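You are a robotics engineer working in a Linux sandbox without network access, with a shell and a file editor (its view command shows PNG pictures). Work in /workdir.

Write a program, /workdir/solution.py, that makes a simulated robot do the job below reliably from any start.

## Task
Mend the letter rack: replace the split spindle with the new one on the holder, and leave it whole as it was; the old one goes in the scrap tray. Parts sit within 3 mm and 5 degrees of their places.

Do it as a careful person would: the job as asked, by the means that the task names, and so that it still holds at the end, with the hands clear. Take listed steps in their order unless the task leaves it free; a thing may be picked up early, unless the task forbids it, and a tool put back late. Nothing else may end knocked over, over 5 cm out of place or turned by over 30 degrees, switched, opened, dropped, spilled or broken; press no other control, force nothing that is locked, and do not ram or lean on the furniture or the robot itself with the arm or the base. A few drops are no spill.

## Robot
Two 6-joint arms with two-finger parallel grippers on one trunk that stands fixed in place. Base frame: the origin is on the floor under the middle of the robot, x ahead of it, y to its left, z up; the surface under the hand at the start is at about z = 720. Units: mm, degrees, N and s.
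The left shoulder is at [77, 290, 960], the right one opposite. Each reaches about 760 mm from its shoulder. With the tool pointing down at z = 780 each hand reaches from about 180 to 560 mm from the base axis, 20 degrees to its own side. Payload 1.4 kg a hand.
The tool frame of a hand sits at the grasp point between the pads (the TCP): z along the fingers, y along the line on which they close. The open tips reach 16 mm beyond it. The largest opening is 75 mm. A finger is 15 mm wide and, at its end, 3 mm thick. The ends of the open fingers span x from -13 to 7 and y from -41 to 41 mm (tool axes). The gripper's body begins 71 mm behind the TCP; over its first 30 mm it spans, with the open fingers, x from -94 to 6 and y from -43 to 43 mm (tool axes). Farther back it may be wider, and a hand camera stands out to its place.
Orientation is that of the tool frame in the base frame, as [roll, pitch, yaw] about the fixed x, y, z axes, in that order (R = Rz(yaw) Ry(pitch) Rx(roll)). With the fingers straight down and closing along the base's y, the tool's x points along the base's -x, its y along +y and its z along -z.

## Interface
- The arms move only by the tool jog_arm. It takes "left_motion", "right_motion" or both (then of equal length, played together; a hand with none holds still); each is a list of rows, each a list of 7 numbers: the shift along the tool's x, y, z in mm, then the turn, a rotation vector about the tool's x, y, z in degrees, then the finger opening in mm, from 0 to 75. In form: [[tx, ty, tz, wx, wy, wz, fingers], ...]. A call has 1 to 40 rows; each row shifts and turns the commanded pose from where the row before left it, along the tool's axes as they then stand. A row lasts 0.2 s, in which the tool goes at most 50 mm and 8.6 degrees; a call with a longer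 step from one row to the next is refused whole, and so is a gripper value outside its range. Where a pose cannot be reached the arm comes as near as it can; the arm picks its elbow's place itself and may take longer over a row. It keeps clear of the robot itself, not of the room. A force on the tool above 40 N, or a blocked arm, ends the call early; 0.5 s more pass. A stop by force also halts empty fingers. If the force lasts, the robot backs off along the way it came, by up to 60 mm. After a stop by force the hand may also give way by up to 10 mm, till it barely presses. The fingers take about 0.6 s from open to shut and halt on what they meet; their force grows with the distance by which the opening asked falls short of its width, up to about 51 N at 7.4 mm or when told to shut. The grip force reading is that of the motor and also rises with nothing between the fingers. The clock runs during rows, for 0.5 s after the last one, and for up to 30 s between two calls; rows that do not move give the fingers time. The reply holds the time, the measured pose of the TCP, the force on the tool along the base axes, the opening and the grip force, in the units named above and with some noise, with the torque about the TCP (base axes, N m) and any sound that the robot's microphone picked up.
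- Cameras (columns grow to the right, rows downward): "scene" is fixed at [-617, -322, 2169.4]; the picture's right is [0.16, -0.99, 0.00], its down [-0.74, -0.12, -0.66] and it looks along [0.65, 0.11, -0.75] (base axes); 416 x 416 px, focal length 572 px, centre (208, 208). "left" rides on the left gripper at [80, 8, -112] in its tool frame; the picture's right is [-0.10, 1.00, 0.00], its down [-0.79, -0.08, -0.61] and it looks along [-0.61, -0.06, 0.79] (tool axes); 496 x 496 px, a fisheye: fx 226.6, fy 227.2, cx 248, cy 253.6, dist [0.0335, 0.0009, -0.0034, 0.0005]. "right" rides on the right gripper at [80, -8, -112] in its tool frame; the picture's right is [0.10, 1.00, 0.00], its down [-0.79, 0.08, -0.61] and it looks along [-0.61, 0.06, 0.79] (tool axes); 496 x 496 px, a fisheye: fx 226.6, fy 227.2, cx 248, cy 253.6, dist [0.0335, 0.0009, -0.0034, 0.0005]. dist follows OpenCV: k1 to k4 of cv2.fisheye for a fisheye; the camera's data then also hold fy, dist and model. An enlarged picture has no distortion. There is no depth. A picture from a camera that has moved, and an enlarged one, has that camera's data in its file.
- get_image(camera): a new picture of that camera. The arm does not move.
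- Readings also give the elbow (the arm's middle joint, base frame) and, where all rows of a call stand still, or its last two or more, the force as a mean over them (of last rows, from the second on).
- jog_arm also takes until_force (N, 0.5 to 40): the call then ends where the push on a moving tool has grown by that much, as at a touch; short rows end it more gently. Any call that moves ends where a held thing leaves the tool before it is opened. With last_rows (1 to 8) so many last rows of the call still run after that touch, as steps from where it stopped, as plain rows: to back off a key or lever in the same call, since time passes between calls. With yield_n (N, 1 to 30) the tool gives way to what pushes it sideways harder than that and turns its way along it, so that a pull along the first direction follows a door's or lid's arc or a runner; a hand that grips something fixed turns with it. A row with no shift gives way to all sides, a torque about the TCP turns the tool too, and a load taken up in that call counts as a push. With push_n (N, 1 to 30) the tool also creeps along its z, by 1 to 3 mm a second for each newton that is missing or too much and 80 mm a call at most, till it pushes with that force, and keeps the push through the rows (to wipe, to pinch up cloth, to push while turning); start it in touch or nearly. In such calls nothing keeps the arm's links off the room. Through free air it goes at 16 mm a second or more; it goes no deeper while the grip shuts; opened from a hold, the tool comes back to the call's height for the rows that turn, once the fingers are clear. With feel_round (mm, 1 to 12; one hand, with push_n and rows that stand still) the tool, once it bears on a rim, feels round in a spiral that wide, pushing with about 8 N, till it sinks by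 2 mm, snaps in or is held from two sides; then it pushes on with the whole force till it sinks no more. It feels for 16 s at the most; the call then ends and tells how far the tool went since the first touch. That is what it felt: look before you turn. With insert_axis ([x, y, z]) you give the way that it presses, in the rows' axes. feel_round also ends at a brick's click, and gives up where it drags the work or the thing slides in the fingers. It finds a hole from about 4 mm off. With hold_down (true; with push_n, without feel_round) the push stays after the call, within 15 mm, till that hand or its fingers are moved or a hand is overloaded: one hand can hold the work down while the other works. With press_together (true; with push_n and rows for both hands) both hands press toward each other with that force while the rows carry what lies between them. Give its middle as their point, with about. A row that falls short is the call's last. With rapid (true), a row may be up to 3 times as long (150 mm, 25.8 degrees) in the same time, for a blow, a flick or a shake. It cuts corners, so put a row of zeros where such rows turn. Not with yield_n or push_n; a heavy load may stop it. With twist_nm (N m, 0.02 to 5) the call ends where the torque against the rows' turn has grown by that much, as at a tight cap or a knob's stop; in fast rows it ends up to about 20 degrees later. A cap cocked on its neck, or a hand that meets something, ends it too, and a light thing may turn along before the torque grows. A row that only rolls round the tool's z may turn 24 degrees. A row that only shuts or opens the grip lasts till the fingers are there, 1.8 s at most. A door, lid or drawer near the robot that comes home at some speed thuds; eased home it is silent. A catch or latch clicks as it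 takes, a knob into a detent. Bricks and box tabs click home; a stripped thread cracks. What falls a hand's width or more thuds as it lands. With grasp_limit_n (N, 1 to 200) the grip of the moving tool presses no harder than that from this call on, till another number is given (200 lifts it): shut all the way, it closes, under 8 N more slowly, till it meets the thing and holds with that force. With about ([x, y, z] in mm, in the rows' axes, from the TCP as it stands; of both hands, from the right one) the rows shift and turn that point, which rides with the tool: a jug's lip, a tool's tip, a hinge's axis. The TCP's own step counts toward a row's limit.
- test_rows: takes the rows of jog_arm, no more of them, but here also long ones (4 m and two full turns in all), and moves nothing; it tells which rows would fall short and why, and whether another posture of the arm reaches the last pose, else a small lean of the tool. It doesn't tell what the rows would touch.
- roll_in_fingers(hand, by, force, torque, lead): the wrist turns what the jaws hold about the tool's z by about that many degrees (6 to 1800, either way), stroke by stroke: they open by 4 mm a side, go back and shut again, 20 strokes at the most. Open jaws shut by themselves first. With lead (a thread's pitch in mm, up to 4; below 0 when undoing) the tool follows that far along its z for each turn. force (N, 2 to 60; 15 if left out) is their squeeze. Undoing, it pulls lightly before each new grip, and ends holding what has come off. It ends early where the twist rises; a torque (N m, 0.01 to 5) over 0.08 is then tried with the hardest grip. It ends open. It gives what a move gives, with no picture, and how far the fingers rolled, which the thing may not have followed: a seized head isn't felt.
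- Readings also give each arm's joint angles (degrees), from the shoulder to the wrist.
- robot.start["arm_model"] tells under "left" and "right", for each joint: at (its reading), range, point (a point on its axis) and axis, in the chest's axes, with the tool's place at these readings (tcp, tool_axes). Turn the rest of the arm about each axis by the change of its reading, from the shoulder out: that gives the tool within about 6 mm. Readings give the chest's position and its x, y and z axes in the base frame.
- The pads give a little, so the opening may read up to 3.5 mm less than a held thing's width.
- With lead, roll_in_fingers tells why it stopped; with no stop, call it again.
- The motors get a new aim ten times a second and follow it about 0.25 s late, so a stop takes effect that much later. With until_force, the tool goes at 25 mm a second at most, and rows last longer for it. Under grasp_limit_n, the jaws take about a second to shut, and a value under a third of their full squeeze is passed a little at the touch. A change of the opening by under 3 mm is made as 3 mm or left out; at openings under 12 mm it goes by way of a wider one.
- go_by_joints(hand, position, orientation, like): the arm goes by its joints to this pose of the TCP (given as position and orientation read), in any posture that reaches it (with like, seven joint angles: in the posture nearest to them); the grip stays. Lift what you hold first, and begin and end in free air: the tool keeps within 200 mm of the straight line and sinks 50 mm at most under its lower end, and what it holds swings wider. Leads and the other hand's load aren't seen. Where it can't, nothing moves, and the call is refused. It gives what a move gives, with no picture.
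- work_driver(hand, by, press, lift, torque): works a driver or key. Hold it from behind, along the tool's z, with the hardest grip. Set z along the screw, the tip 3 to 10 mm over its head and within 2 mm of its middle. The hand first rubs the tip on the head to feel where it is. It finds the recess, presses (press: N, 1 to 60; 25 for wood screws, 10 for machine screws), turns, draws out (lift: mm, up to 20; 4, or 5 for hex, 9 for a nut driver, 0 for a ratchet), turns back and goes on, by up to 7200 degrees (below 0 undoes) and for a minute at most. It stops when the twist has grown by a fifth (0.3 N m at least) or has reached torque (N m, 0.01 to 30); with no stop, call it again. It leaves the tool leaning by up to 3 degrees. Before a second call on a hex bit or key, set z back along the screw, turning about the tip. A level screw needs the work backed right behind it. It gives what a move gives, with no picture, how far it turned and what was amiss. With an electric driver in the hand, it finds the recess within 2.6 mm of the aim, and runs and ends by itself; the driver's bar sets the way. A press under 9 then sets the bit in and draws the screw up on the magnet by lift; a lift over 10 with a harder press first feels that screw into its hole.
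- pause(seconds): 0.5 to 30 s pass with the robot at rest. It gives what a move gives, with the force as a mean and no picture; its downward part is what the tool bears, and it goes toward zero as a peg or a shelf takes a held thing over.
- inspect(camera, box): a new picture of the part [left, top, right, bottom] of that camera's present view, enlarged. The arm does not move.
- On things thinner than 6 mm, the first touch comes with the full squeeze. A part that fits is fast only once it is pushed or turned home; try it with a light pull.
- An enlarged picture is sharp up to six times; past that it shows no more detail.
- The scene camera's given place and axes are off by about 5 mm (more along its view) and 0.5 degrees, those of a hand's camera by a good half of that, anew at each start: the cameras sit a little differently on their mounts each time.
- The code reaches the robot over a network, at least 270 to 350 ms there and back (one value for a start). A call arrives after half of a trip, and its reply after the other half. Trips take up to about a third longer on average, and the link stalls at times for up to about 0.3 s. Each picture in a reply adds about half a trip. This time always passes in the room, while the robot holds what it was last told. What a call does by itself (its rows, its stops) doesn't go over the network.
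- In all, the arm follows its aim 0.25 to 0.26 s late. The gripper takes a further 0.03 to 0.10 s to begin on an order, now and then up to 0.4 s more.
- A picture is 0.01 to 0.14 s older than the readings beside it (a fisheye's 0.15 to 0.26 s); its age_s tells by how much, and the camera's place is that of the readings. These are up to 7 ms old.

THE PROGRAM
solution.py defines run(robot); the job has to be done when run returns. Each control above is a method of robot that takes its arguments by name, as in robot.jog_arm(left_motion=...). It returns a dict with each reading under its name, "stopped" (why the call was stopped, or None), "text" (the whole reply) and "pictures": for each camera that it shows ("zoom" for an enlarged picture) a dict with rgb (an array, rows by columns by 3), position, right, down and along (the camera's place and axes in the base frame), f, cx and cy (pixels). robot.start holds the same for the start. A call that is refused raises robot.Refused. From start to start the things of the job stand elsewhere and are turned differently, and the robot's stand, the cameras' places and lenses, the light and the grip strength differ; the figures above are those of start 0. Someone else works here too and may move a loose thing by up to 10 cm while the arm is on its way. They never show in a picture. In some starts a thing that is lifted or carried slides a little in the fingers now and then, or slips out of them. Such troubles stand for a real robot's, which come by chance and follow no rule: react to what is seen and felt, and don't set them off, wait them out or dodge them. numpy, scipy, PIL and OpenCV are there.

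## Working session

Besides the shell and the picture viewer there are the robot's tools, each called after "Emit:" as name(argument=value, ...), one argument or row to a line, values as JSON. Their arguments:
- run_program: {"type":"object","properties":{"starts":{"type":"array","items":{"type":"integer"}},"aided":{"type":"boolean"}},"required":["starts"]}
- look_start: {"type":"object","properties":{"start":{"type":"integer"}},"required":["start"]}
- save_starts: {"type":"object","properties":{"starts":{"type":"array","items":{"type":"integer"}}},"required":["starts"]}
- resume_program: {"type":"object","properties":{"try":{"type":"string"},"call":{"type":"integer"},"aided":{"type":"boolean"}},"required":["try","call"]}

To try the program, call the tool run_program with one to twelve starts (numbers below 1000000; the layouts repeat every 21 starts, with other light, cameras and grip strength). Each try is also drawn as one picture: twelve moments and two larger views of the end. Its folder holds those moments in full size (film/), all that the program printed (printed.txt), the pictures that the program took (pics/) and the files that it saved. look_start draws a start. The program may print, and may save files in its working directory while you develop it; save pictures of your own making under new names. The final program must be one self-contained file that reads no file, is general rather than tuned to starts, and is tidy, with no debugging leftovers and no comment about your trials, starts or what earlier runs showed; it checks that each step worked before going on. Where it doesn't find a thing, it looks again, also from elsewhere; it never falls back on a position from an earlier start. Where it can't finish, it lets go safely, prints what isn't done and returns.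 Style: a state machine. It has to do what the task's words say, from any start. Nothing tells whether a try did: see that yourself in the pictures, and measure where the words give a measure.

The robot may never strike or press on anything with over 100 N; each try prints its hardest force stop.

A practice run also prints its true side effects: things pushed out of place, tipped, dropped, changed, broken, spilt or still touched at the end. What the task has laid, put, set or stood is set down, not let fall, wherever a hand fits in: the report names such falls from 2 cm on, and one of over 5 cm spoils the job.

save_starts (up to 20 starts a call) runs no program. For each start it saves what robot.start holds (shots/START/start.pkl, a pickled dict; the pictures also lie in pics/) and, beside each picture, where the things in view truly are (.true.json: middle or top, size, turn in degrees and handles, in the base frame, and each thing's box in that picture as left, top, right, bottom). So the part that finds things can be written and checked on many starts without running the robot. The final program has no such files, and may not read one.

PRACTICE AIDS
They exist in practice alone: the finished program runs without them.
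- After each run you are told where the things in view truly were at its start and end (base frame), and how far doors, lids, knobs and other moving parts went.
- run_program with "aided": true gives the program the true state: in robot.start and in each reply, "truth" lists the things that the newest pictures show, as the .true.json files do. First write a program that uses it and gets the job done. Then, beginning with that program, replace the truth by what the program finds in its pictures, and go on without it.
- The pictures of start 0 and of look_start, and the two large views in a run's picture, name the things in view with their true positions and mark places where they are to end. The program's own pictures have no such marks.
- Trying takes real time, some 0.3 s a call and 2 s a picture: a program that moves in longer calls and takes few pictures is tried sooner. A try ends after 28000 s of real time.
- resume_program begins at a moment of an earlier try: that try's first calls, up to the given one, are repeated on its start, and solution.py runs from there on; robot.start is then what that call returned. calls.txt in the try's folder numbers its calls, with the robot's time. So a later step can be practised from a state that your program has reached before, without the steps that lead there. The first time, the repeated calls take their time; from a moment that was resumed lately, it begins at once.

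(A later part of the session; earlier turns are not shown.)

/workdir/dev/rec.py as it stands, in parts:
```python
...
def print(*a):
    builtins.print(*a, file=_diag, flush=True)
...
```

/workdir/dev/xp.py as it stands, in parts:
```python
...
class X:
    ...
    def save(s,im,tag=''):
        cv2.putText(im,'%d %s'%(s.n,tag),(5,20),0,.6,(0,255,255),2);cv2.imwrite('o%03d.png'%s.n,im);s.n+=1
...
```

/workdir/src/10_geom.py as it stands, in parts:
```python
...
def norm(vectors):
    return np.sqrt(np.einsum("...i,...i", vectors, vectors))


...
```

View /workdir/view/ends_034.png

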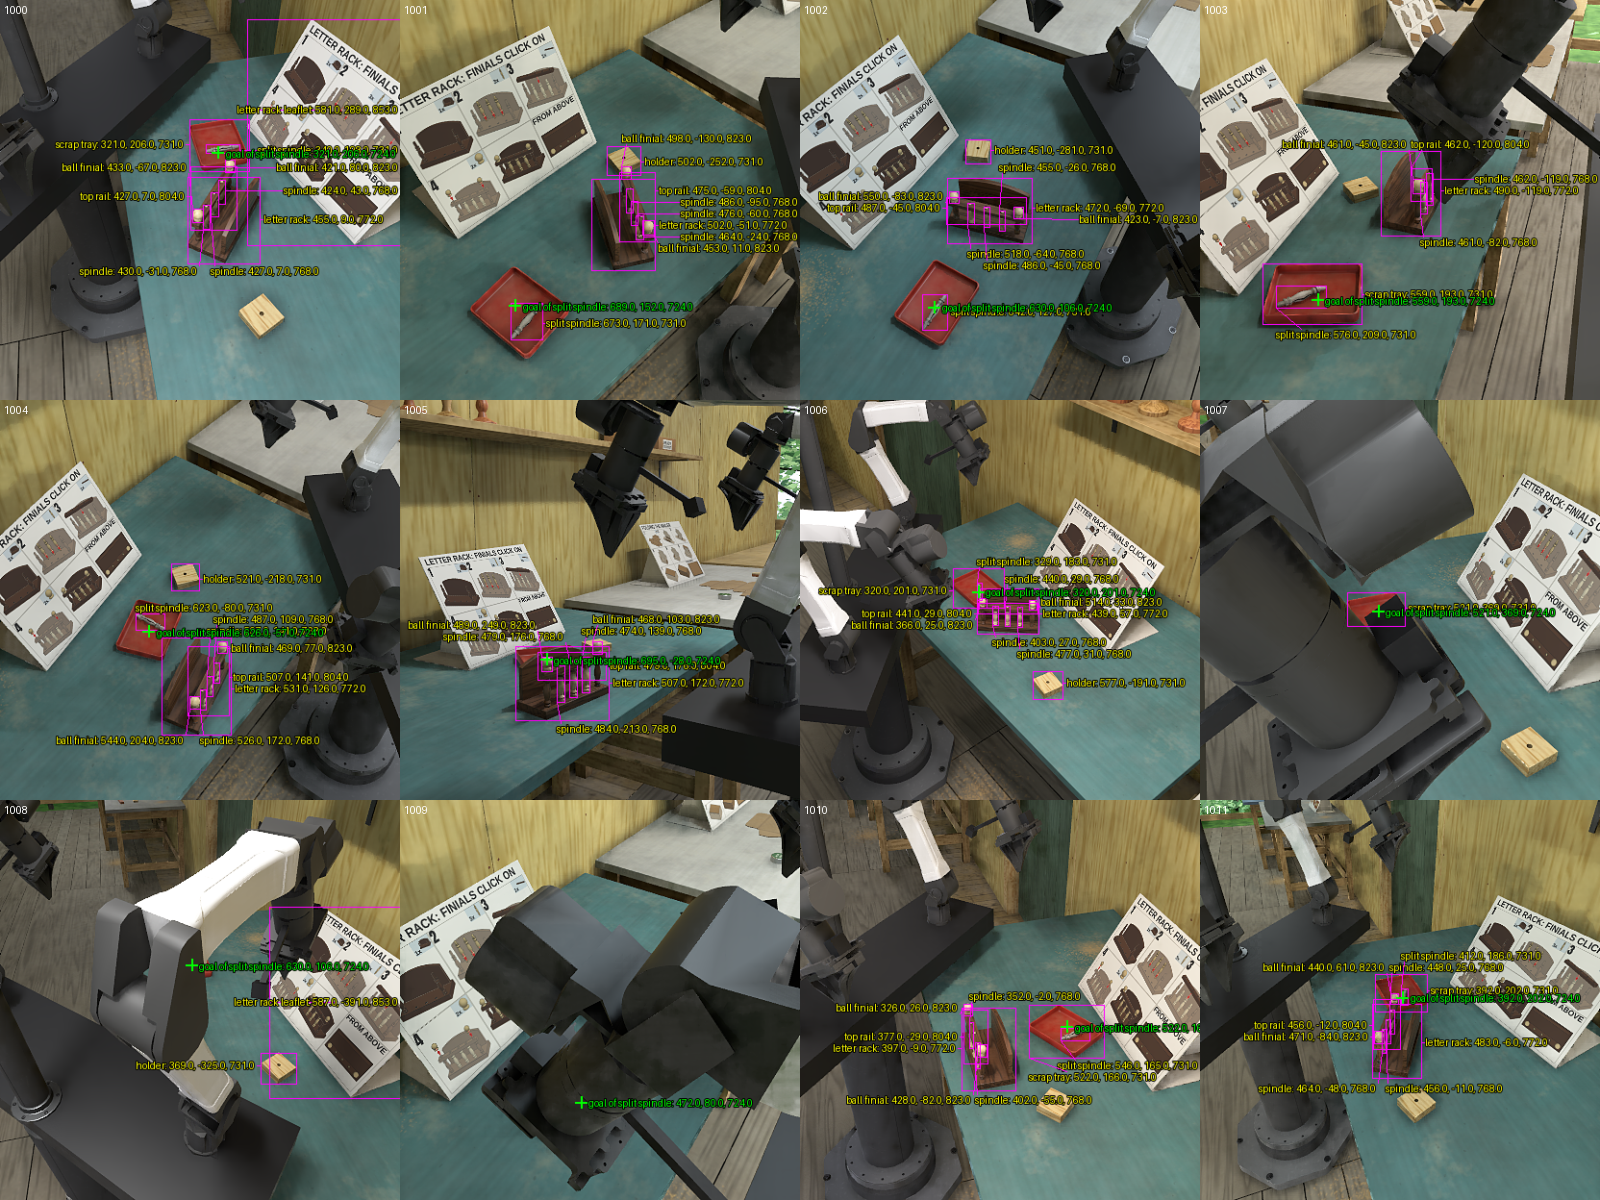

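View /workdir/runs/034_start1010/film.png

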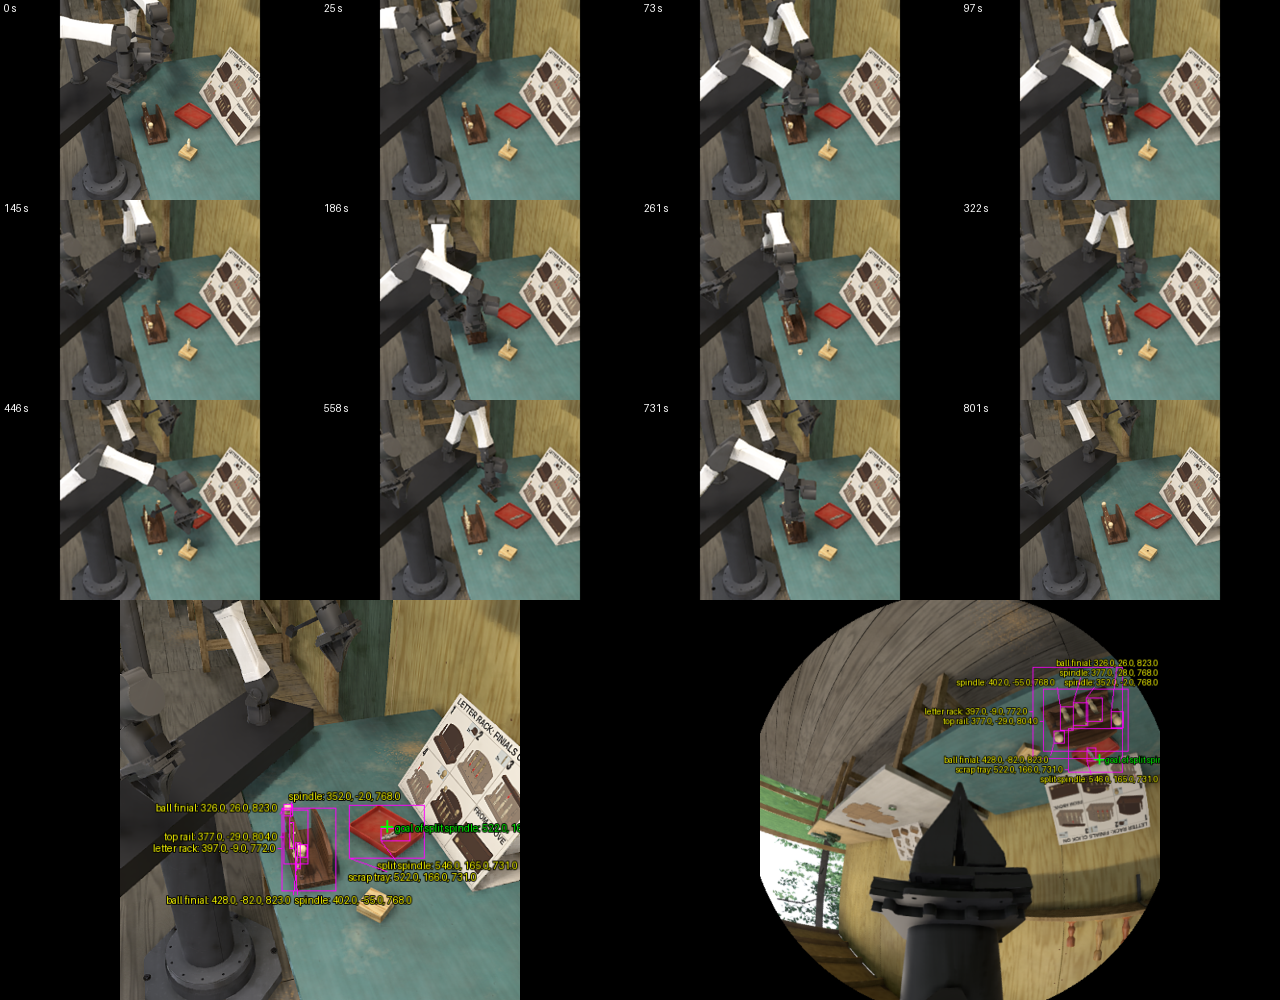

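Emit:
run_program(
  starts=[1012,1013,1014,1015,1016,1017,1018,1019,1020],
)

```text
start 1012: the program ran to its end; ended at 874 s after 521 calls; force stops 0; side effects: none; picture: runs/035_start1012/film.png
truly, at the start (base frame, mm): letter rack middle [447.0, -96.0, 772.0], turned -48.0 degrees; spindle middle [402.0, -87.0, 768.0], turned -48.0 degrees; spindle middle [660.0, 28.0, 772.0], turned -18.0 degrees; spindle middle [451.0, -142.0, 768.0], turned -48.0 degrees; top rail middle [426.0, -114.0, 804.0], turned -48.0 degrees; ball finial middle [377.0, -60.0, 823.0], turned -48.0 degrees; ball finial middle [476.0, -169.0, 823.0], turned -48.0 degrees; split spindle middle [426.0, -114.0, 768.0], turned -48.0 degrees; tray top [348.0, 181.0, 724.0], turned -161.0 degrees; scrap tray middle [348.0, 181.0, 731.0], turned -161.0 degrees; holder middle [660.0, 28.0, 731.0], turned -18.0 degrees
truly, at the end (base frame, mm): letter rack middle [448.0, -95.0, 772.0], turned -48.0 degrees; spindle middle [403.0, -86.0, 768.0], turned -47.0 degrees; spindle middle [428.0, -114.0, 768.0], turned -33.0 degrees; spindle middle [452.0, -141.0, 768.0], turned -48.0 degrees; top rail middle [428.0, -114.0, 804.0], turned -48.0 degrees; ball finial middle [378.0, -59.0, 823.0], turned -18.0 degrees; ball finial middle [477.0, -169.0, 823.0], turned 12.0 degrees; split spindle middle [332.0, 167.0, 731.0], turned -51.0 degrees; tray top [347.0, 180.0, 724.0], turned -161.0 degrees; scrap tray middle [347.0, 180.0, 731.0], turned -161.0 degrees
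SURVEY 
PULL_FINIAL finial
PARK finial
PULL_FINIAL finial
PARK finial
LIFT_RAIL rail
PARK rail
SCRAP split spindle
FIT_SPINDLE new spindle
FIT_RAIL rail
FIT_FINIAL finial
FIT_FINIAL finial
CHECK 
The letter rack is mended.

start 1013: the program ran to its end; ended at 854 s after 512 calls; force stops 0; side effects: none; picture: runs/035_start1013/film.png
truly, at the start (base frame, mm): letter rack middle [427.0, -49.0, 772.0], turned 148.0 degrees; spindle middle [473.0, -45.0, 768.0], turned 148.0 degrees; spindle middle [434.0, -308.0, 772.0], turned -144.0 degrees; spindle middle [410.0, -6.0, 768.0], turned 148.0 degrees; top rail middle [442.0, -25.0, 804.0], turned 148.0 degrees; ball finial middle [505.0, -64.0, 823.0], turned 148.0 degrees; ball finial middle [379.0, 13.0, 823.0], turned 148.0 degrees; split spindle middle [442.0, -25.0, 768.0], turned 148.0 degrees; tray top [629.0, 106.0, 724.0], turned -135.0 degrees; holder middle [434.0, -308.0, 731.0], turned -144.0 degrees; scrap tray middle [629.0, 106.0, 731.0], turned -135.0 degrees; letter rack leaflet middle [709.0, -170.0, 853.0], turned -133.0 degrees
truly, at the end (base frame, mm): letter rack middle [427.0, -50.0, 772.0], turned 149.0 degrees; spindle middle [473.0, -45.0, 768.0], turned 147.0 degrees; spindle middle [442.0, -26.0, 768.0], turned 149.0 degrees; spindle middle [410.0, -7.0, 768.0], turned 149.0 degrees; top rail middle [442.0, -26.0, 804.0], turned 149.0 degrees; ball finial middle [505.0, -64.0, 823.0], turned 149.0 degrees; ball finial middle [379.0, 13.0, 823.0], turned 148.0 degrees; split spindle middle [640.0, 126.0, 731.0], turned 135.0 degrees; tray top [630.0, 106.0, 724.0], turned -135.0 degrees; holder middle [434.0, -309.0, 731.0], turned -144.0 degrees
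SURVEY 
PULL_FINIAL finial
PARK finial
PULL_FINIAL finial
PARK finial
LIFT_RAIL rail
PARK rail
SCRAP split spindle
FIT_SPINDLE new spindle
FIT_RAIL rail
  trouble: the rail has moved
FIT_RAIL rail
FIT_FINIAL finial
FIT_FINIAL finial
CHECK 
The letter rack is mended.

start 1014: the program ran to its end; ended at 855 s after 531 calls; force stops 0; side effects: none; picture: runs/035_start1014/film.png
truly, at the start (base frame, mm): letter rack middle [545.0, 55.0, 772.0], turned -86.0 degrees; spindle middle [515.0, 91.0, 768.0], turned -86.0 degrees; spindle middle [538.0, -253.0, 772.0], turned -67.0 degrees; spindle middle [520.0, 17.0, 768.0], turned -86.0 degrees; top rail middle [517.0, 54.0, 804.0], turned -86.0 degrees; ball finial middle [513.0, 128.0, 823.0], turned -86.0 degrees; ball finial middle [522.0, -20.0, 823.0], turned -86.0 degrees; split spindle middle [517.0, 54.0, 768.0], turned -86.0 degrees; tray top [570.0, 270.0, 724.0], turned -90.0 degrees; holder middle [538.0, -253.0, 731.0], turned -67.0 degrees; scrap tray middle [570.0, 270.0, 731.0], turned -90.0 degrees
truly, at the end (base frame, mm): letter rack middle [544.0, 56.0, 772.0], turned -86.0 degrees; spindle middle [514.0, 91.0, 768.0], turned -87.0 degrees; spindle middle [516.0, 54.0, 768.0], turned 4.0 degrees; spindle middle [518.0, 17.0, 768.0], turned -86.0 degrees; top rail middle [516.0, 54.0, 804.0], turned -86.0 degrees; ball finial middle [511.0, 128.0, 823.0], turned 3.0 degrees; ball finial middle [521.0, -20.0, 823.0], turned -56.0 degrees; split spindle middle [580.0, 250.0, 731.0], turned 15.0 degrees; tray top [571.0, 269.0, 724.0], turned -90.0 degrees; holder middle [539.0, -253.0, 731.0], turned -67.0 degrees; scrap tray middle [571.0, 269.0, 731.0],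 turned -90.0 degrees
SURVEY 
PULL_FINIAL finial
PARK finial
PULL_FINIAL finial
PARK finial
LIFT_RAIL rail
PARK rail
SCRAP split spindle
FIT_SPINDLE new spindle
FIT_RAIL rail
  trouble: the rail is not to be seen where it was
SEEK rail
FIT_RAIL rail
FIT_FINIAL finial
FIT_FINIAL finial
CHECK 
The letter rack is mended.

start 1015: the program ran to its end; ended at 754 s after 476 calls; force stops 0; side effects: none; picture: runs/035_start1015/film.png
truly, at the start (base frame, mm): letter rack middle [526.0, 20.0, 772.0], turned -91.0 degrees; spindle middle [499.0, 57.0, 768.0], turned -91.0 degrees; spindle middle [534.0, -155.0, 772.0], turned -81.0 degrees; spindle middle [498.0, -17.0, 768.0], turned -91.0 degrees; top rail middle [498.0, 20.0, 804.0], turned -91.0 degrees; ball finial middle [499.0, 94.0, 823.0], turned -91.0 degrees; ball finial middle [497.0, -54.0, 823.0], turned -91.0 degrees; split spindle middle [498.0, 20.0, 768.0], turned -91.0 degrees; tray top [520.0, 320.0, 724.0], turned -90.0 degrees; scrap tray middle [520.0, 320.0, 731.0], turned -90.0 degrees; holder middle [534.0, -155.0, 731.0], turned -81.0 degrees
truly, at the end (base frame, mm): letter rack middle [525.0, 21.0, 772.0], turned -91.0 degrees; spindle middle [498.0, 59.0, 768.0], turned -91.0 degrees; spindle middle [497.0, 22.0, 768.0], turned -91.0 degrees; spindle middle [496.0, -16.0, 768.0], turned -91.0 degrees; top rail middle [497.0, 22.0, 804.0], turned -92.0 degrees; ball finial middle [499.0, 95.0, 823.0], turned -17.0 degrees; ball finial middle [495.0, -53.0, 823.0], turned -76.0 degrees; split spindle middle [529.0, 299.0, 731.0], turned 11.0 degrees; tray top [522.0, 318.0, 724.0], turned -90.0 degrees; scrap tray middle [522.0, 318.0, 731.0], turned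 -90.0 degrees; holder middle [533.0, -156.0, 731.0], turned -81.0 degrees
SURVEY 
PULL_FINIAL finial
PARK finial
PULL_FINIAL finial
PARK finial
LIFT_RAIL rail
PARK rail
SCRAP split spindle
FIT_SPINDLE new spindle
FIT_RAIL rail
FIT_FINIAL finial
FIT_FINIAL finial
CHECK 
The letter rack is mended.

start 1016: the program ran to its end; ended at 851 s after 512 calls; force stops 0; side effects: none; picture: runs/035_start1016/film.png
truly, at the start (base frame, mm): letter rack middle [408.0, 6.0, 772.0], turned -119.0 degrees; spindle middle [401.0, 52.0, 768.0], turned -119.0 degrees; spindle middle [573.0, -139.0, 772.0], turned -61.0 degrees; spindle middle [365.0, -13.0, 768.0], turned -119.0 degrees; top rail middle [383.0, 19.0, 804.0], turned -119.0 degrees; ball finial middle [419.0, 84.0, 823.0], turned -119.0 degrees; ball finial middle [347.0, -45.0, 823.0], turned -119.0 degrees; split spindle middle [383.0, 19.0, 768.0], turned -119.0 degrees; tray top [318.0, 205.0, 724.0], turned -45.0 degrees; scrap tray middle [318.0, 205.0, 731.0], turned -45.0 degrees; holder middle [573.0, -139.0, 731.0], turned -61.0 degrees; letter rack leaflet middle [657.0, 304.0, 853.0], turned -48.0 degrees
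truly, at the end (base frame, mm): letter rack middle [408.0, 8.0, 772.0], turned -119.0 degrees; spindle middle [402.0, 55.0, 768.0], turned -119.0 degrees; spindle middle [384.0, 22.0, 768.0], turned -74.0 degrees; spindle middle [366.0, -10.0, 768.0], turned -119.0 degrees; top rail middle [384.0, 22.0, 804.0], turned -119.0 degrees; ball finial middle [420.0, 87.0, 823.0], turned -119.0 degrees; ball finial middle [348.0, -43.0, 823.0], turned -104.0 degrees; split spindle middle [330.0, 186.0, 731.0], turned 10.0 degrees; tray top [320.0, 203.0, 724.0], turned -45.0 degrees; scrap tray middle [320.0, 203.0, 731.0], turned -45.0 degrees; letter rack leaflet middle [657.0, 304.0, 853.0], turned -48.0 degrees
SURVEY 
PULL_FINIAL finial
PARK finial
PULL_FINIAL finial
PARK finial
LIFT_RAIL rail
PARK rail
SCRAP split spindle
FIT_SPINDLE new spindle
FIT_RAIL rail
FIT_FINIAL finial
FIT_FINIAL finial
CHECK 
The letter rack is mended.

start 1017: the program ran to its end; ended at 815 s after 519 calls; force stops 0; side effects: none; picture: runs/035_start1017/film.png
truly, at the start (base frame, mm): letter rack middle [432.0, 0.0, 772.0], turned -67.0 degrees; spindle middle [391.0, 23.0, 768.0], turned -67.0 degrees; spindle middle [627.0, -73.0, 772.0], turned -43.0 degrees; spindle middle [420.0, -45.0, 768.0], turned -67.0 degrees; top rail middle [406.0, -11.0, 804.0], turned -67.0 degrees; ball finial middle [377.0, 57.0, 823.0], turned -67.0 degrees; ball finial middle [435.0, -79.0, 823.0], turned -67.0 degrees; split spindle middle [406.0, -11.0, 768.0], turned -67.0 degrees; tray top [344.0, 218.0, 724.0], turned -134.0 degrees; scrap tray middle [344.0, 218.0, 731.0], turned -134.0 degrees; holder middle [627.0, -73.0, 731.0], turned -43.0 degrees;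 letter rack leaflet middle [686.0, 239.0, 853.0], turned -29.0 degrees
truly, at the end (base frame, mm): letter rack middle [431.0, 0.0, 772.0], turned -68.0 degrees; spindle middle [391.0, 24.0, 768.0], turned -68.0 degrees; spindle middle [405.0, -10.0, 768.0], turned -38.0 degrees; spindle middle [419.0, -45.0, 768.0], turned -68.0 degrees; top rail middle [405.0, -10.0, 804.0], turned -68.0 degrees; ball finial middle [377.0, 59.0, 823.0], turned -67.0 degrees; ball finial middle [432.0, -79.0, 823.0], turned -68.0 degrees; split spindle middle [367.0, 228.0, 731.0], turned 141.0 degrees; tray top [347.0, 221.0, 724.0], turned -134.0 degrees; scrap tray middle [347.0, 221.0, 731.0], turned -134.0 degrees
SURVEY 
PULL_FINIAL finial
PARK finial
PULL_FINIAL finial
PARK finial
LIFT_RAIL rail
PARK rail
SCRAP split spindle
FIT_SPINDLE new spindle
FIT_RAIL rail
FIT_FINIAL finial
  trouble: the finial has moved
FIT_FINIAL finial
FIT_FINIAL finial
CHECK 
The letter rack is mended.

start 1018: the program ran to its end; ended at 767 s after 497 calls; force stops 0; side effects: none; picture: runs/035_start1018/film.png
truly, at the start (base frame, mm): letter rack middle [445.0, 12.0, 772.0], turned -83.0 degrees; spindle middle [413.0, 46.0, 768.0], turned -83.0 degrees; spindle middle [596.0, -67.0, 772.0], turned -69.0 degrees; spindle middle [422.0, -28.0, 768.0], turned -83.0 degrees; top rail middle [417.0, 9.0, 804.0], turned -83.0 degrees; ball finial middle [408.0, 82.0, 823.0], turned -83.0 degrees; ball finial middle [427.0, -65.0, 823.0], turned -83.0 degrees; split spindle middle [417.0, 9.0, 768.0], turned -83.0 degrees; tray top [334.0, 221.0, 724.0], turned 9.0 degrees; scrap tray middle [334.0, 221.0, 731.0], turned 9.0 degrees; holder middle [596.0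, -67.0, 731.0], turned -69.0 degrees
truly, at the end (base frame, mm): letter rack middle [445.0, 13.0, 772.0], turned -83.0 degrees; spindle middle [412.0, 46.0, 768.0], turned -83.0 degrees; spindle middle [417.0, 10.0, 768.0], turned -98.0 degrees; spindle middle [421.0, -27.0, 768.0], turned -83.0 degrees; top rail middle [417.0, 9.0, 804.0], turned -83.0 degrees; ball finial middle [407.0, 83.0, 823.0], turned -83.0 degrees; ball finial middle [426.0, -64.0, 823.0], turned -83.0 degrees; split spindle middle [357.0, 230.0, 731.0], turned 134.0 degrees; tray top [335.0, 221.0, 724.0], turned 9.0 degrees; scrap tray middle [335.0, 221.0, 731.0], turned 9.0 degrees
SURVEY 
PULL_FINIAL finial
PARK finial
PULL_FINIAL finial
PARK finial
LIFT_RAIL rail
PARK rail
SCRAP split spindle
FIT_SPINDLE new spindle
FIT_RAIL rail
FIT_FINIAL finial
FIT_FINIAL finial
CHECK 
The letter rack is mended.

start 1019: the program ran to its end; ended at 882 s after 530 calls; force stops 0; side effects: none; picture: runs/035_start1019/film.png
truly, at the start (base frame, mm): letter rack middle [466.0, -115.0, 772.0], turned -15.0 degrees; spindle middle [423.0, -132.0, 768.0], turned -15.0 degrees; spindle middle [626.0, 83.0, 772.0], turned -22.0 degrees; spindle middle [494.0, -151.0, 768.0], turned -15.0 degrees; top rail middle [459.0, -142.0, 804.0], turned -15.0 degrees; ball finial middle [387.0, -122.0, 823.0], turned -15.0 degrees; ball finial middle [530.0, -161.0, 823.0], turned -15.0 degrees; split spindle middle [459.0, -142.0, 768.0], turned -15.0 degrees; tray top [477.0, 163.0, 724.0], turned -2.0 degrees; scrap tray middle [477.0, 163.0, 731.0], turned -2.0 degrees
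truly, at the end (base frame, mm): letter rack middle [465.0, -115.0, 772.0], turned -15.0 degrees; spindle middle [422.0, -132.0, 768.0], turned -16.0 degrees; spindle middle [458.0, -142.0, 768.0], turned -17.0 degrees; spindle middle [493.0, -151.0, 768.0], turned -15.0 degrees; top rail middle [458.0, -142.0, 804.0], turned -15.0 degrees; ball finial middle [386.0, -122.0, 823.0], turned -14.0 degrees; ball finial middle [529.0, -161.0, 823.0], turned 53.0 degrees; split spindle middle [456.0, 157.0, 731.0], turned -26.0 degrees; tray top [477.0, 161.0, 724.0], turned -1.0 degrees; scrap tray middle [477.0, 161.0, 731.0], turned -1.0 degrees; letter rack leaflet middle [631.0, 331.0, 853.0], turned -43.0 degrees
SURVEY 
PULL_FINIAL finial
PARK finial
PULL_FINIAL finial
PARK finial
LIFT_RAIL rail
PARK rail
SCRAP split spindle
FIT_SPINDLE new spindle
FIT_RAIL rail
FIT_FINIAL finial
FIT_FINIAL finial
  trouble: the finial has moved
FIT_FINIAL finial
CHECK 
The letter rack is mended.

start 1020: the program ran to its end; ended at 868 s after 508 calls; force stops 0; side effects: none; picture: runs/035_start1020/film.png
truly, at the start (base frame, mm): letter rack middle [387.0, 1.0, 772.0], turned -116.0 degrees; spindle middle [378.0, 46.0, 768.0], turned -116.0 degrees; spindle middle [573.0, -110.0, 772.0], turned -62.0 degrees; spindle middle [345.0, -20.0, 768.0], turned -116.0 degrees; top rail middle [362.0, 13.0, 804.0], turned -116.0 degrees; ball finial middle [394.0, 80.0, 823.0], turned -116.0 degrees; ball finial middle [329.0, -54.0, 823.0], turned -116.0 degrees; split spindle middle [362.0, 13.0, 768.0], turned -116.0 degrees; tray top [312.0, 196.0, 724.0], turned 69.0 degrees; scrap tray middle [312.0, 196.0, 731.0], turned 69.0 degrees; letter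 rack leaflet middle [569.0, 350.0, 853.0], turned -61.0 degrees; holder middle [573.0, -110.0, 731.0], turned -62.0 degrees
truly, at the end (base frame, mm): letter rack middle [385.0, 1.0, 772.0], turned -116.0 degrees; spindle middle [376.0, 46.0, 768.0], turned -116.0 degrees; spindle middle [360.0, 13.0, 768.0], turned -130.0 degrees; spindle middle [344.0, -20.0, 768.0], turned -116.0 degrees; top rail middle [360.0, 13.0, 804.0], turned -116.0 degrees; ball finial middle [392.0, 80.0, 823.0], turned -101.0 degrees; ball finial middle [328.0, -54.0, 823.0], turned -86.0 degrees; split spindle middle [313.0, 174.0, 731.0], turned -13.0 degrees; tray top [311.0, 195.0, 724.0], turned 69.0 degrees; scrap tray middle [311.0, 195.0, 731.0], turned 69.0 degrees; letter rack leaflet middle [569.0, 350.0, 853.0], turned -61.0 degrees
SURVEY 
PULL_FINIAL finial
PARK finial
PULL_FINIAL finial
PARK finial
LIFT_RAIL rail
PARK rail
SCRAP split spindle
  trouble: the split spindle or its place has moved
SCRAP split spindle
FIT_SPINDLE new spindle
FIT_RAIL rail
  trouble: the rail has moved
FIT_RAIL rail
FIT_FINIAL finial
FIT_FINIAL finial
CHECK 
The letter rack is mended.
```

```bash
cd /workdir && cmp solution.py runs/035_start1020/solution.py && echo same; cat dev/t_034.py; ls runs | tail -25; ls runs/035_start1012; ls runs/035_start1012/pics | tail -8
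```

```text
same
"true end positions of run 034, as reported: rack (x, y, yaw), 3 spindles, rail (x, y, z, yaw), 2 finials, split, tray (x, y, yaw)"
import numpy as np
E={1000:((455,9,-85),[(424,43,768),(427,7,768),(430,-31,768)],(427,7,804,-85),[(421,80,823),(433,-67,823)],(340,198,731),(321,206,-45)),
1001:((502,-51,-72),[(464,-24,768),(476,-60,768),(486,-95,768)],(475,-59,804,-73),[(453,11,823),(498,-130,823)],(673,171,731),(689,152,-35)),
1002:((472,-69,149),[(518,-64,768),(486,-45,768),(455,-26,768)],(487,-45,804,149),[(550,-83,823),(423,-7,823)],(642,127,731),(630,106,-135)),
1003:((490,-119,-89),[(461,-82,768),(462,-119,768),(462,-156,768)],(462,-120,804,-90),[(461,-45,823),(462,-193,823)],(576,209,731),(559,193,-158)),
1004:((531,126,-121),[(526,172,768),(507,141,768),(487,109,768)],(507,141,804,-121),[(544,204,823),(469,77,823)],(623,-80,731),(626,-57,66)),
1005:((507,172,-98),[(484,213,768),(479,176,768),(474,139,768)],(479,176,804,-98),[(489,249,823),(468,103,823)],(677,-45,731),(695,-28,51)),
1006:((439,57,3),[(403,27,768),(440,29,768),(477,31,768)],(441,29,804,3),[(366,25,823),(514,33,823)],(329,183,731),(320,201,-45)),
1007:((506,153,-99),[(484,194,768),(478,158,768),(473,120,768)],(478,158,804,-99),[(489,230,823),(467,84,823)],(528,351,731),(521,369,-90)),
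1008:((333,-4,-102),[(313,38,768),(306,2,768),(298,-35,768)],(306,2,804,-102),[(321,74,823),(290,-71,823)],(638,128,731),(630,106,-135)),
1009:((547,-192,-161),[(573,-153,768),(538,-165,768),(503,-177,768)],(538,-166,804,-161),[(608,-141,823),(468,-190,823)],(471,73,731),(472,80,-160)),
1010:((397,-9,-47),[(352,-2,768),(377,-28,768),(402,-55,768)],(377,-29,804,-47),[(326,26,823),(428,-82,823)],(546,165,731),(522,166,-16)),
1011:((483,-6,-78),[(448,25,768),(456,-11,768),(464,-48,768)],(456,-12,804,-78),[(440,61,823),(471,-84,823)],(412,186,731),(392,202,-45))}
def local(p,o):
    a=np.radians(o[2]);d=np.subtract(p[:2],o[:2]);return np.array([d@[np.cos(a),np.sin(a)],d@[-np.sin(a),np.cos(a)],p[2]-720])
for s,(rack,sp,rail,fin,split,tray) in E.items():
    goals=[(-37,48),(0,48),(37,48),(0,84),(-74,103),(74,103)]
    off=[np.linalg.norm(local(p,rack)-[x,-28.25,z]) for p,(x,z) in zip([*sp,rail,*fin],goals)]
    print(s,'worst part %.1f mm'%max(off),'rail yaw',(rail[3]-rack[2]+180)%360-180,'split in tray frame',local(split,tray).round())
033_start118
033_start119
033_start120
033_start121
034_start1000
034_start1001
034_start1002
034_start1003
034_start1004
034_start1005
034_start1006
034_start1007
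034_start1008
034_start1009
034_start1010
034_start1011
035_start1012
035_start1013
035_start1014
035_start1015
035_start1016
035_start1017
035_start1018
035_start1019
035_start1020
calls.txt
film
film.png
pics
printed.txt
solution.py
565_left.json
565_left.png
566_zoom.json
566_zoom.png
571_right.json
571_right.png
572_zoom.json
572_zoom.png
```

```bash
cd /workdir && cat > dev/t_035.py <<'EOF'
"true end positions of run 035, as reported (x, y only; z read 768/804/823/731 everywhere)"
import numpy as np
E={1012:((448,-95,-48),[(403,-86),(428,-114),(452,-141)],(428,-114,-48),[(378,-59),(477,-169)],(332,167),(347,180,-161)),
1013:((427,-50,149),[(473,-45),(442,-26),(410,-7)],(442,-26,149),[(505,-64),(379,13)],(640,126),(630,106,-135)),
1014:((544,56,-86),[(514,91),(516,54),(518,17)],(516,54,-86),[(511,128),(521,-20)],(580,250),(571,269,-90)),
1015:((525,21,-91),[(498,59),(497,22),(496,-16)],(497,22,-92),[(499,95),(495,-53)],(529,299),(522,318,-90)),
1016:((408,8,-119),[(402,55),(384,22),(366,-10)],(384,22,-119),[(420,87),(348,-43)],(330,186),(320,203,-45)),
1017:((431,0,-68),[(391,24),(405,-10),(419,-45)],(405,-10,-68),[(377,59),(432,-79)],(367,228),(347,221,-134)),
1018:((445,13,-83),[(412,46),(417,10),(421,-27)],(417,9,-83),[(407,83),(426,-64)],(357,230),(335,221,9)),
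1019:((465,-115,-15),[(422,-132),(458,-142),(493,-151)],(458,-142,-15),[(386,-122),(529,-161)],(456,157),(477,161,-1)),
1020:((385,1,-116),[(376,46),(360,13),(344,-20)],(360,13,-116),[(392,80),(328,-54)],(313,174),(311,195,69))}
def local(p,o):
    a=np.radians(o[2]);d=np.subtract(p[:2],o[:2]);return np.array([d@[np.cos(a),np.sin(a)],d@[-np.sin(a),np.cos(a)]])
for s,(rack,sp,rail,fin,split,tray) in E.items():
    off=[np.linalg.norm(local(p,rack)-[x,-28.25]) for p,x in zip([*sp,rail,*fin],[-37,0,37,0,-74,74])]
    print(s,'worst part %.1f mm'%max(off),'rail yaw',(rail[2]-rack[2]+180)%360-180,'split in tray frame',local(split,tray).round())
EOF
python dev/t_035.py; python dev/t_034.py
for d in runs/034_start100{7,8,9} runs/035_start10{12,13,14,15,16,17,18,19,20}; do echo "== $d: $(ls $d/pics/*.png | tail -4 | xargs -n1 basename | tr '\n' ' ')"; done
for d in runs/034_start10* runs/035_start10*; do echo "== $d"; grep -v -E '^\s*[0-9.]+ +[A-Z_]+\s*$' $d/printed.txt | head -40 | tr '\n' '|' | cut -c1-900; echo; done
```

```text
1012 worst part 1.0 mm rail yaw 0 split in tray frame [18.  7.]
1013 worst part 1.1 mm rail yaw 0 split in tray frame [-21.  -7.]
1014 worst part 0.8 mm rail yaw 0 split in tray frame [19.  9.]
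1015 worst part 1.1 mm rail yaw -1 split in tray frame [19.  7.]
1016 worst part 1.2 mm rail yaw 0 split in tray frame [19. -5.]
1017 worst part 1.0 mm rail yaw 0 split in tray frame [-19.  10.]
1018 worst part 0.9 mm rail yaw 0 split in tray frame [23.  5.]
1019 worst part 1.2 mm rail yaw 0 split in tray frame [-21.  -4.]
1020 worst part 1.2 mm rail yaw 0 split in tray frame [-19.  -9.]
1000 worst part 0.7 mm rail yaw 0 split in tray frame [19.  8. 11.]
1001 worst part 0.9 mm rail yaw -1 split in tray frame [-24.   6.  11.]
1002 worst part 0.6 mm rail yaw 0 split in tray frame [-23.  -6.  11.]
1003 worst part 1.2 mm rail yaw -1 split in tray frame [-22.  -8.  11.]
1004 worst part 0.9 mm rail yaw 0 split in tray frame [-22.  -7.  11.]
1005 worst part 0.8 mm rail yaw 0 split in tray frame [-25.   3.  11.]
1006 worst part 0.6 mm rail yaw 0 split in tray frame [19. -6. 11.]
1007 worst part 1.1 mm rail yaw 0 split in tray frame [18.  7. 11.]
1008 worst part 0.8 mm rail yaw 0 split in tray frame [-21. -10.  11.]
1009 worst part 0.7 mm rail yaw 0 split in tray frame [ 3.  6. 11.]
1010 worst part 1.3 mm rail yaw 0 split in tray frame [23.  6. 11.]
1011 worst part 1.1 mm rail yaw 0 split in tray frame [25.  3. 11.]
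== runs/034_start1007: 544_left.png 545_zoom.png 549_left.png 550_zoom.png 
== runs/034_start1008: 523_right.png 524_zoom.png 528_left.png 529_zoom.png 
== runs/034_start1009: 555_left.png 556_zoom.png 560_right.png 561_zoom.png 
== runs/035_start1012: 565_left.png 566_zoom.png 571_right.png 572_zoom.png 
== runs/035_start1013: 559_left.png 560_zoom.png 562_left.png 563_zoom.png 
== runs/035_start1014: 579_left.png 580_zoom.png 582_left.png 583_zoom.png 
== runs/035_start1015: 522_left.png 523_zoom.png 525_left.png 526_zoom.png 
== runs/035_start1016: 559_left.png 560_zoom.png 562_left.png 563_zoom.png 
== runs/035_start1017: 563_left.png 564_zoom.png 568_right.png 569_zoom.png 
== runs/035_start1018: 541_left.png 542_zoom.png 544_left.png 545_zoom.png 
== runs/035_start1019: 573_left.png 574_zoom.png 579_right.png 580_zoom.png 
== runs/035_start1020: 552_left.png 553_zoom.png 555_left.png 556_zoom.png 
== runs/034_start1000
SURVEY |PULL_FINIAL finial|PARK finial|PULL_FINIAL finial|PARK finial|LIFT_RAIL rail|PARK rail|SCRAP split spindle|FIT_SPINDLE new spindle|FIT_RAIL rail|FIT_FINIAL finial|FIT_FINIAL finial|CHECK |The letter rack is mended.|

== runs/034_start1001
SURVEY |PULL_FINIAL finial|PARK finial|PULL_FINIAL finial|PARK finial|LIFT_RAIL rail|PARK rail|SCRAP split spindle|FIT_SPINDLE new spindle|FIT_RAIL rail|FIT_FINIAL finial|FIT_FINIAL finial|CHECK |The letter rack is mended.|

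== runs/034_start1002
SURVEY |PULL_FINIAL finial|PARK finial|PULL_FINIAL finial|PARK finial|LIFT_RAIL rail|PARK rail|SCRAP split spindle|FIT_SPINDLE new spindle|FIT_RAIL rail|  trouble: the rail has moved|FIT_RAIL rail|  trouble: the rail cannot be brought to its place as it is held|FIT_RAIL rail|FIT_FINIAL finial|FIT_FINIAL finial|CHECK |The letter rack is mended.|

== runs/034_start1003
SURVEY |PULL_FINIAL finial|PARK finial|PULL_FINIAL finial|PARK finial|LIFT_RAIL rail|PARK rail|SCRAP split spindle|FIT_SPINDLE new spindle|FIT_RAIL rail|FIT_FINIAL finial|FIT_FINIAL finial|CHECK |The letter rack is mended.|

== runs/034_start1004
SURVEY |PULL_FINIAL finial|PARK finial|PULL_FINIAL finial|PARK finial|LIFT_RAIL rail|PARK rail|SCRAP split spindle|FIT_SPINDLE new spindle|FIT_RAIL rail|FIT_FINIAL finial|FIT_FINIAL finial|  trouble: the finial has moved|FIT_FINIAL finial|CHECK |The letter rack is mended.|

== runs/034_start1005
SURVEY |PULL_FINIAL finial|PARK finial|PULL_FINIAL finial|PARK finial|LIFT_RAIL rail|PARK rail|SCRAP split spindle|FIT_SPINDLE new spindle|FIT_RAIL rail|FIT_FINIAL finial|FIT_FINIAL finial|CHECK |The letter rack is mended.|

== runs/034_start1006
SURVEY |PULL_FINIAL finial|PARK finial|PULL_FINIAL finial|PARK finial|LIFT_RAIL rail|PARK rail|SCRAP split spindle|FIT_SPINDLE new spindle|  trouble: the holder has moved|FIT_SPINDLE new spindle|FIT_RAIL rail|FIT_FINIAL finial|FIT_FINIAL finial|CHECK |The letter rack is mended.|

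== runs/034_start1007
SURVEY |PULL_FINIAL finial|PARK finial|PULL_FINIAL finial|PARK finial|LIFT_RAIL rail|PARK rail|SCRAP split spindle|FIT_SPINDLE new spindle|FIT_RAIL rail|FIT_FINIAL finial|FIT_FINIAL finial|CHECK |The letter rack is mended.|

== runs/034_start1008
SURVEY |PULL_FINIAL finial|PARK finial|PULL_FINIAL finial|PARK finial|LIFT_RAIL rail|PARK rail|SCRAP split spindle|FIT_SPINDLE new spindle|FIT_RAIL rail|FIT_FINIAL finial|FIT_FINIAL finial|CHECK |The letter rack is mended.|

== runs/034_start1009
SURVEY |PULL_FINIAL finial|PARK finial|PULL_FINIAL finial|PARK finial|LIFT_RAIL rail|PARK rail|SCRAP split spindle|FIT_SPINDLE new spindle|FIT_RAIL rail|FIT_FINIAL finial|FIT_FINIAL finial|CHECK |The letter rack is mended.|

== runs/034_start1010
SURVEY |PULL_FINIAL finial|PARK finial|  trouble: the finial slipped out|SEEK finial|PULL_FINIAL finial|PARK finial|LIFT_RAIL rail|PARK rail|SCRAP split spindle|FIT_SPINDLE new spindle|FIT_RAIL rail|FIT_FINIAL finial|FIT_FINIAL finial|CHECK |The letter rack is mended.|

== runs/034_start1011
SURVEY |PULL_FINIAL finial|PARK finial|PULL_FINIAL finial|PARK finial|LIFT_RAIL rail|PARK rail|SCRAP split spindle|FIT_SPINDLE new spindle|FIT_RAIL rail|FIT_FINIAL finial|FIT_FINIAL finial|CHECK |The letter rack is mended.|

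== runs/035_start1012
SURVEY |PULL_FINIAL finial|PARK finial|PULL_FINIAL finial|PARK finial|LIFT_RAIL rail|PARK rail|SCRAP split spindle|FIT_SPINDLE new spindle|FIT_RAIL rail|FIT_FINIAL finial|FIT_FINIAL finial|CHECK |The letter rack is mended.|

== runs/035_start1013
SURVEY |PULL_FINIAL finial|PARK finial|PULL_FINIAL finial|PARK finial|LIFT_RAIL rail|PARK rail|SCRAP split spindle|FIT_SPINDLE new spindle|FIT_RAIL rail|  trouble: the rail has moved|FIT_RAIL rail|FIT_FINIAL finial|FIT_FINIAL finial|CHECK |The letter rack is mended.|

== runs/035_start1014
SURVEY |PULL_FINIAL finial|PARK finial|PULL_FINIAL finial|PARK finial|LIFT_RAIL rail|PARK rail|SCRAP split spindle|FIT_SPINDLE new spindle|FIT_RAIL rail|  trouble: the rail is not to be seen where it was|SEEK rail|FIT_RAIL rail|FIT_FINIAL finial|FIT_FINIAL finial|CHECK |The letter rack is mended.|

== runs/035_start1015
SURVEY |PULL_FINIAL finial|PARK finial|PULL_FINIAL finial|PARK finial|LIFT_RAIL rail|PARK rail|SCRAP split spindle|FIT_SPINDLE new spindle|FIT_RAIL rail|FIT_FINIAL finial|FIT_FINIAL finial|CHECK |The letter rack is mended.|

== runs/035_start1016
SURVEY |PULL_FINIAL finial|PARK finial|PULL_FINIAL finial|PARK finial|LIFT_RAIL rail|PARK rail|SCRAP split spindle|FIT_SPINDLE new spindle|FIT_RAIL rail|FIT_FINIAL finial|FIT_FINIAL finial|CHECK |The letter rack is mended.|

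== runs/035_start1017
SURVEY |PULL_FINIAL finial|PARK finial|PULL_FINIAL finial|PARK finial|LIFT_RAIL rail|PARK rail|SCRAP split spindle|FIT_SPINDLE new spindle|FIT_RAIL rail|FIT_FINIAL finial|  trouble: the finial has moved|FIT_FINIAL finial|FIT_FINIAL finial|CHECK |The letter rack is mended.|

== runs/035_start1018
SURVEY |PULL_FINIAL finial|PARK finial|PULL_FINIAL finial|PARK finial|LIFT_RAIL rail|PARK rail|SCRAP split spindle|FIT_SPINDLE new spindle|FIT_RAIL rail|FIT_FINIAL finial|FIT_FINIAL finial|CHECK |The letter rack is mended.|

== runs/035_start1019
SURVEY |PULL_FINIAL finial|PARK finial|PULL_FINIAL finial|PARK finial|LIFT_RAIL rail|PARK rail|SCRAP split spindle|FIT_SPINDLE new spindle|FIT_RAIL rail|FIT_FINIAL finial|FIT_FINIAL finial|  trouble: the finial has moved|FIT_FINIAL finial|CHECK |The letter rack is mended.|

== runs/035_start1020
SURVEY |PULL_FINIAL finial|PARK finial|PULL_FINIAL finial|PARK finial|LIFT_RAIL rail|PARK rail|SCRAP split spindle|  trouble: the split spindle or its place has moved|SCRAP split spindle|FIT_SPINDLE new spindle|FIT_RAIL rail|  trouble: the rail has moved|FIT_RAIL rail|FIT_FINIAL finial|FIT_FINIAL finial|CHECK |The letter rack is mended.|
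```

```bash
cd /workdir && cat > dev/t_endsheet.py <<'EOF'
import glob
from PIL import Image, ImageDraw
def sheet(dirs,name):
    W=420
    im=Image.new('RGB',(4*W,((len(dirs)+1)//2)*W),'white')
    for i,d in enumerate(dirs):
        z=sorted(glob.glob(d+'/pics/*_zoom.png'))[-2:]
        for j,p in enumerate(z):
            a=Image.open(p).convert('RGB');a.thumbnail((W,W))
            if max(a.size)<W:
                k=W/max(a.size);a=a.resize((int(a.width*k),int(a.height*k)))
            ImageDraw.Draw(a).text((4,4),d[-4:]+' '+p.split('/')[-1],fill=(255,0,0))
            im.paste(a,(((i%2)*2+j)*W,(i//2)*W))
    im.save(name)
sheet(['runs/034_start1007','runs/034_start1008','runs/034_start1009','runs/035_start1012','runs/035_start1013','runs/035_start1014'],'dev/end_a.png')
sheet(['runs/035_start%d'%s for s in range(1015,1021)],'dev/end_b.png')
EOF
python dev/t_endsheet.py; ls runs/035_start1012/film; python -c "
from PIL import Image; print(Image.open('/workdir/runs/035_start1012/film.png').size)"
```

```text
00_0s.png
01_38s.png
02_72s.png
03_113s.png
04_161s.png
05_204s.png
06_287s.png
07_355s.png
08_500s.png
09_692s.png
10_770s.png
11_874s.png
(1280, 1000)
```

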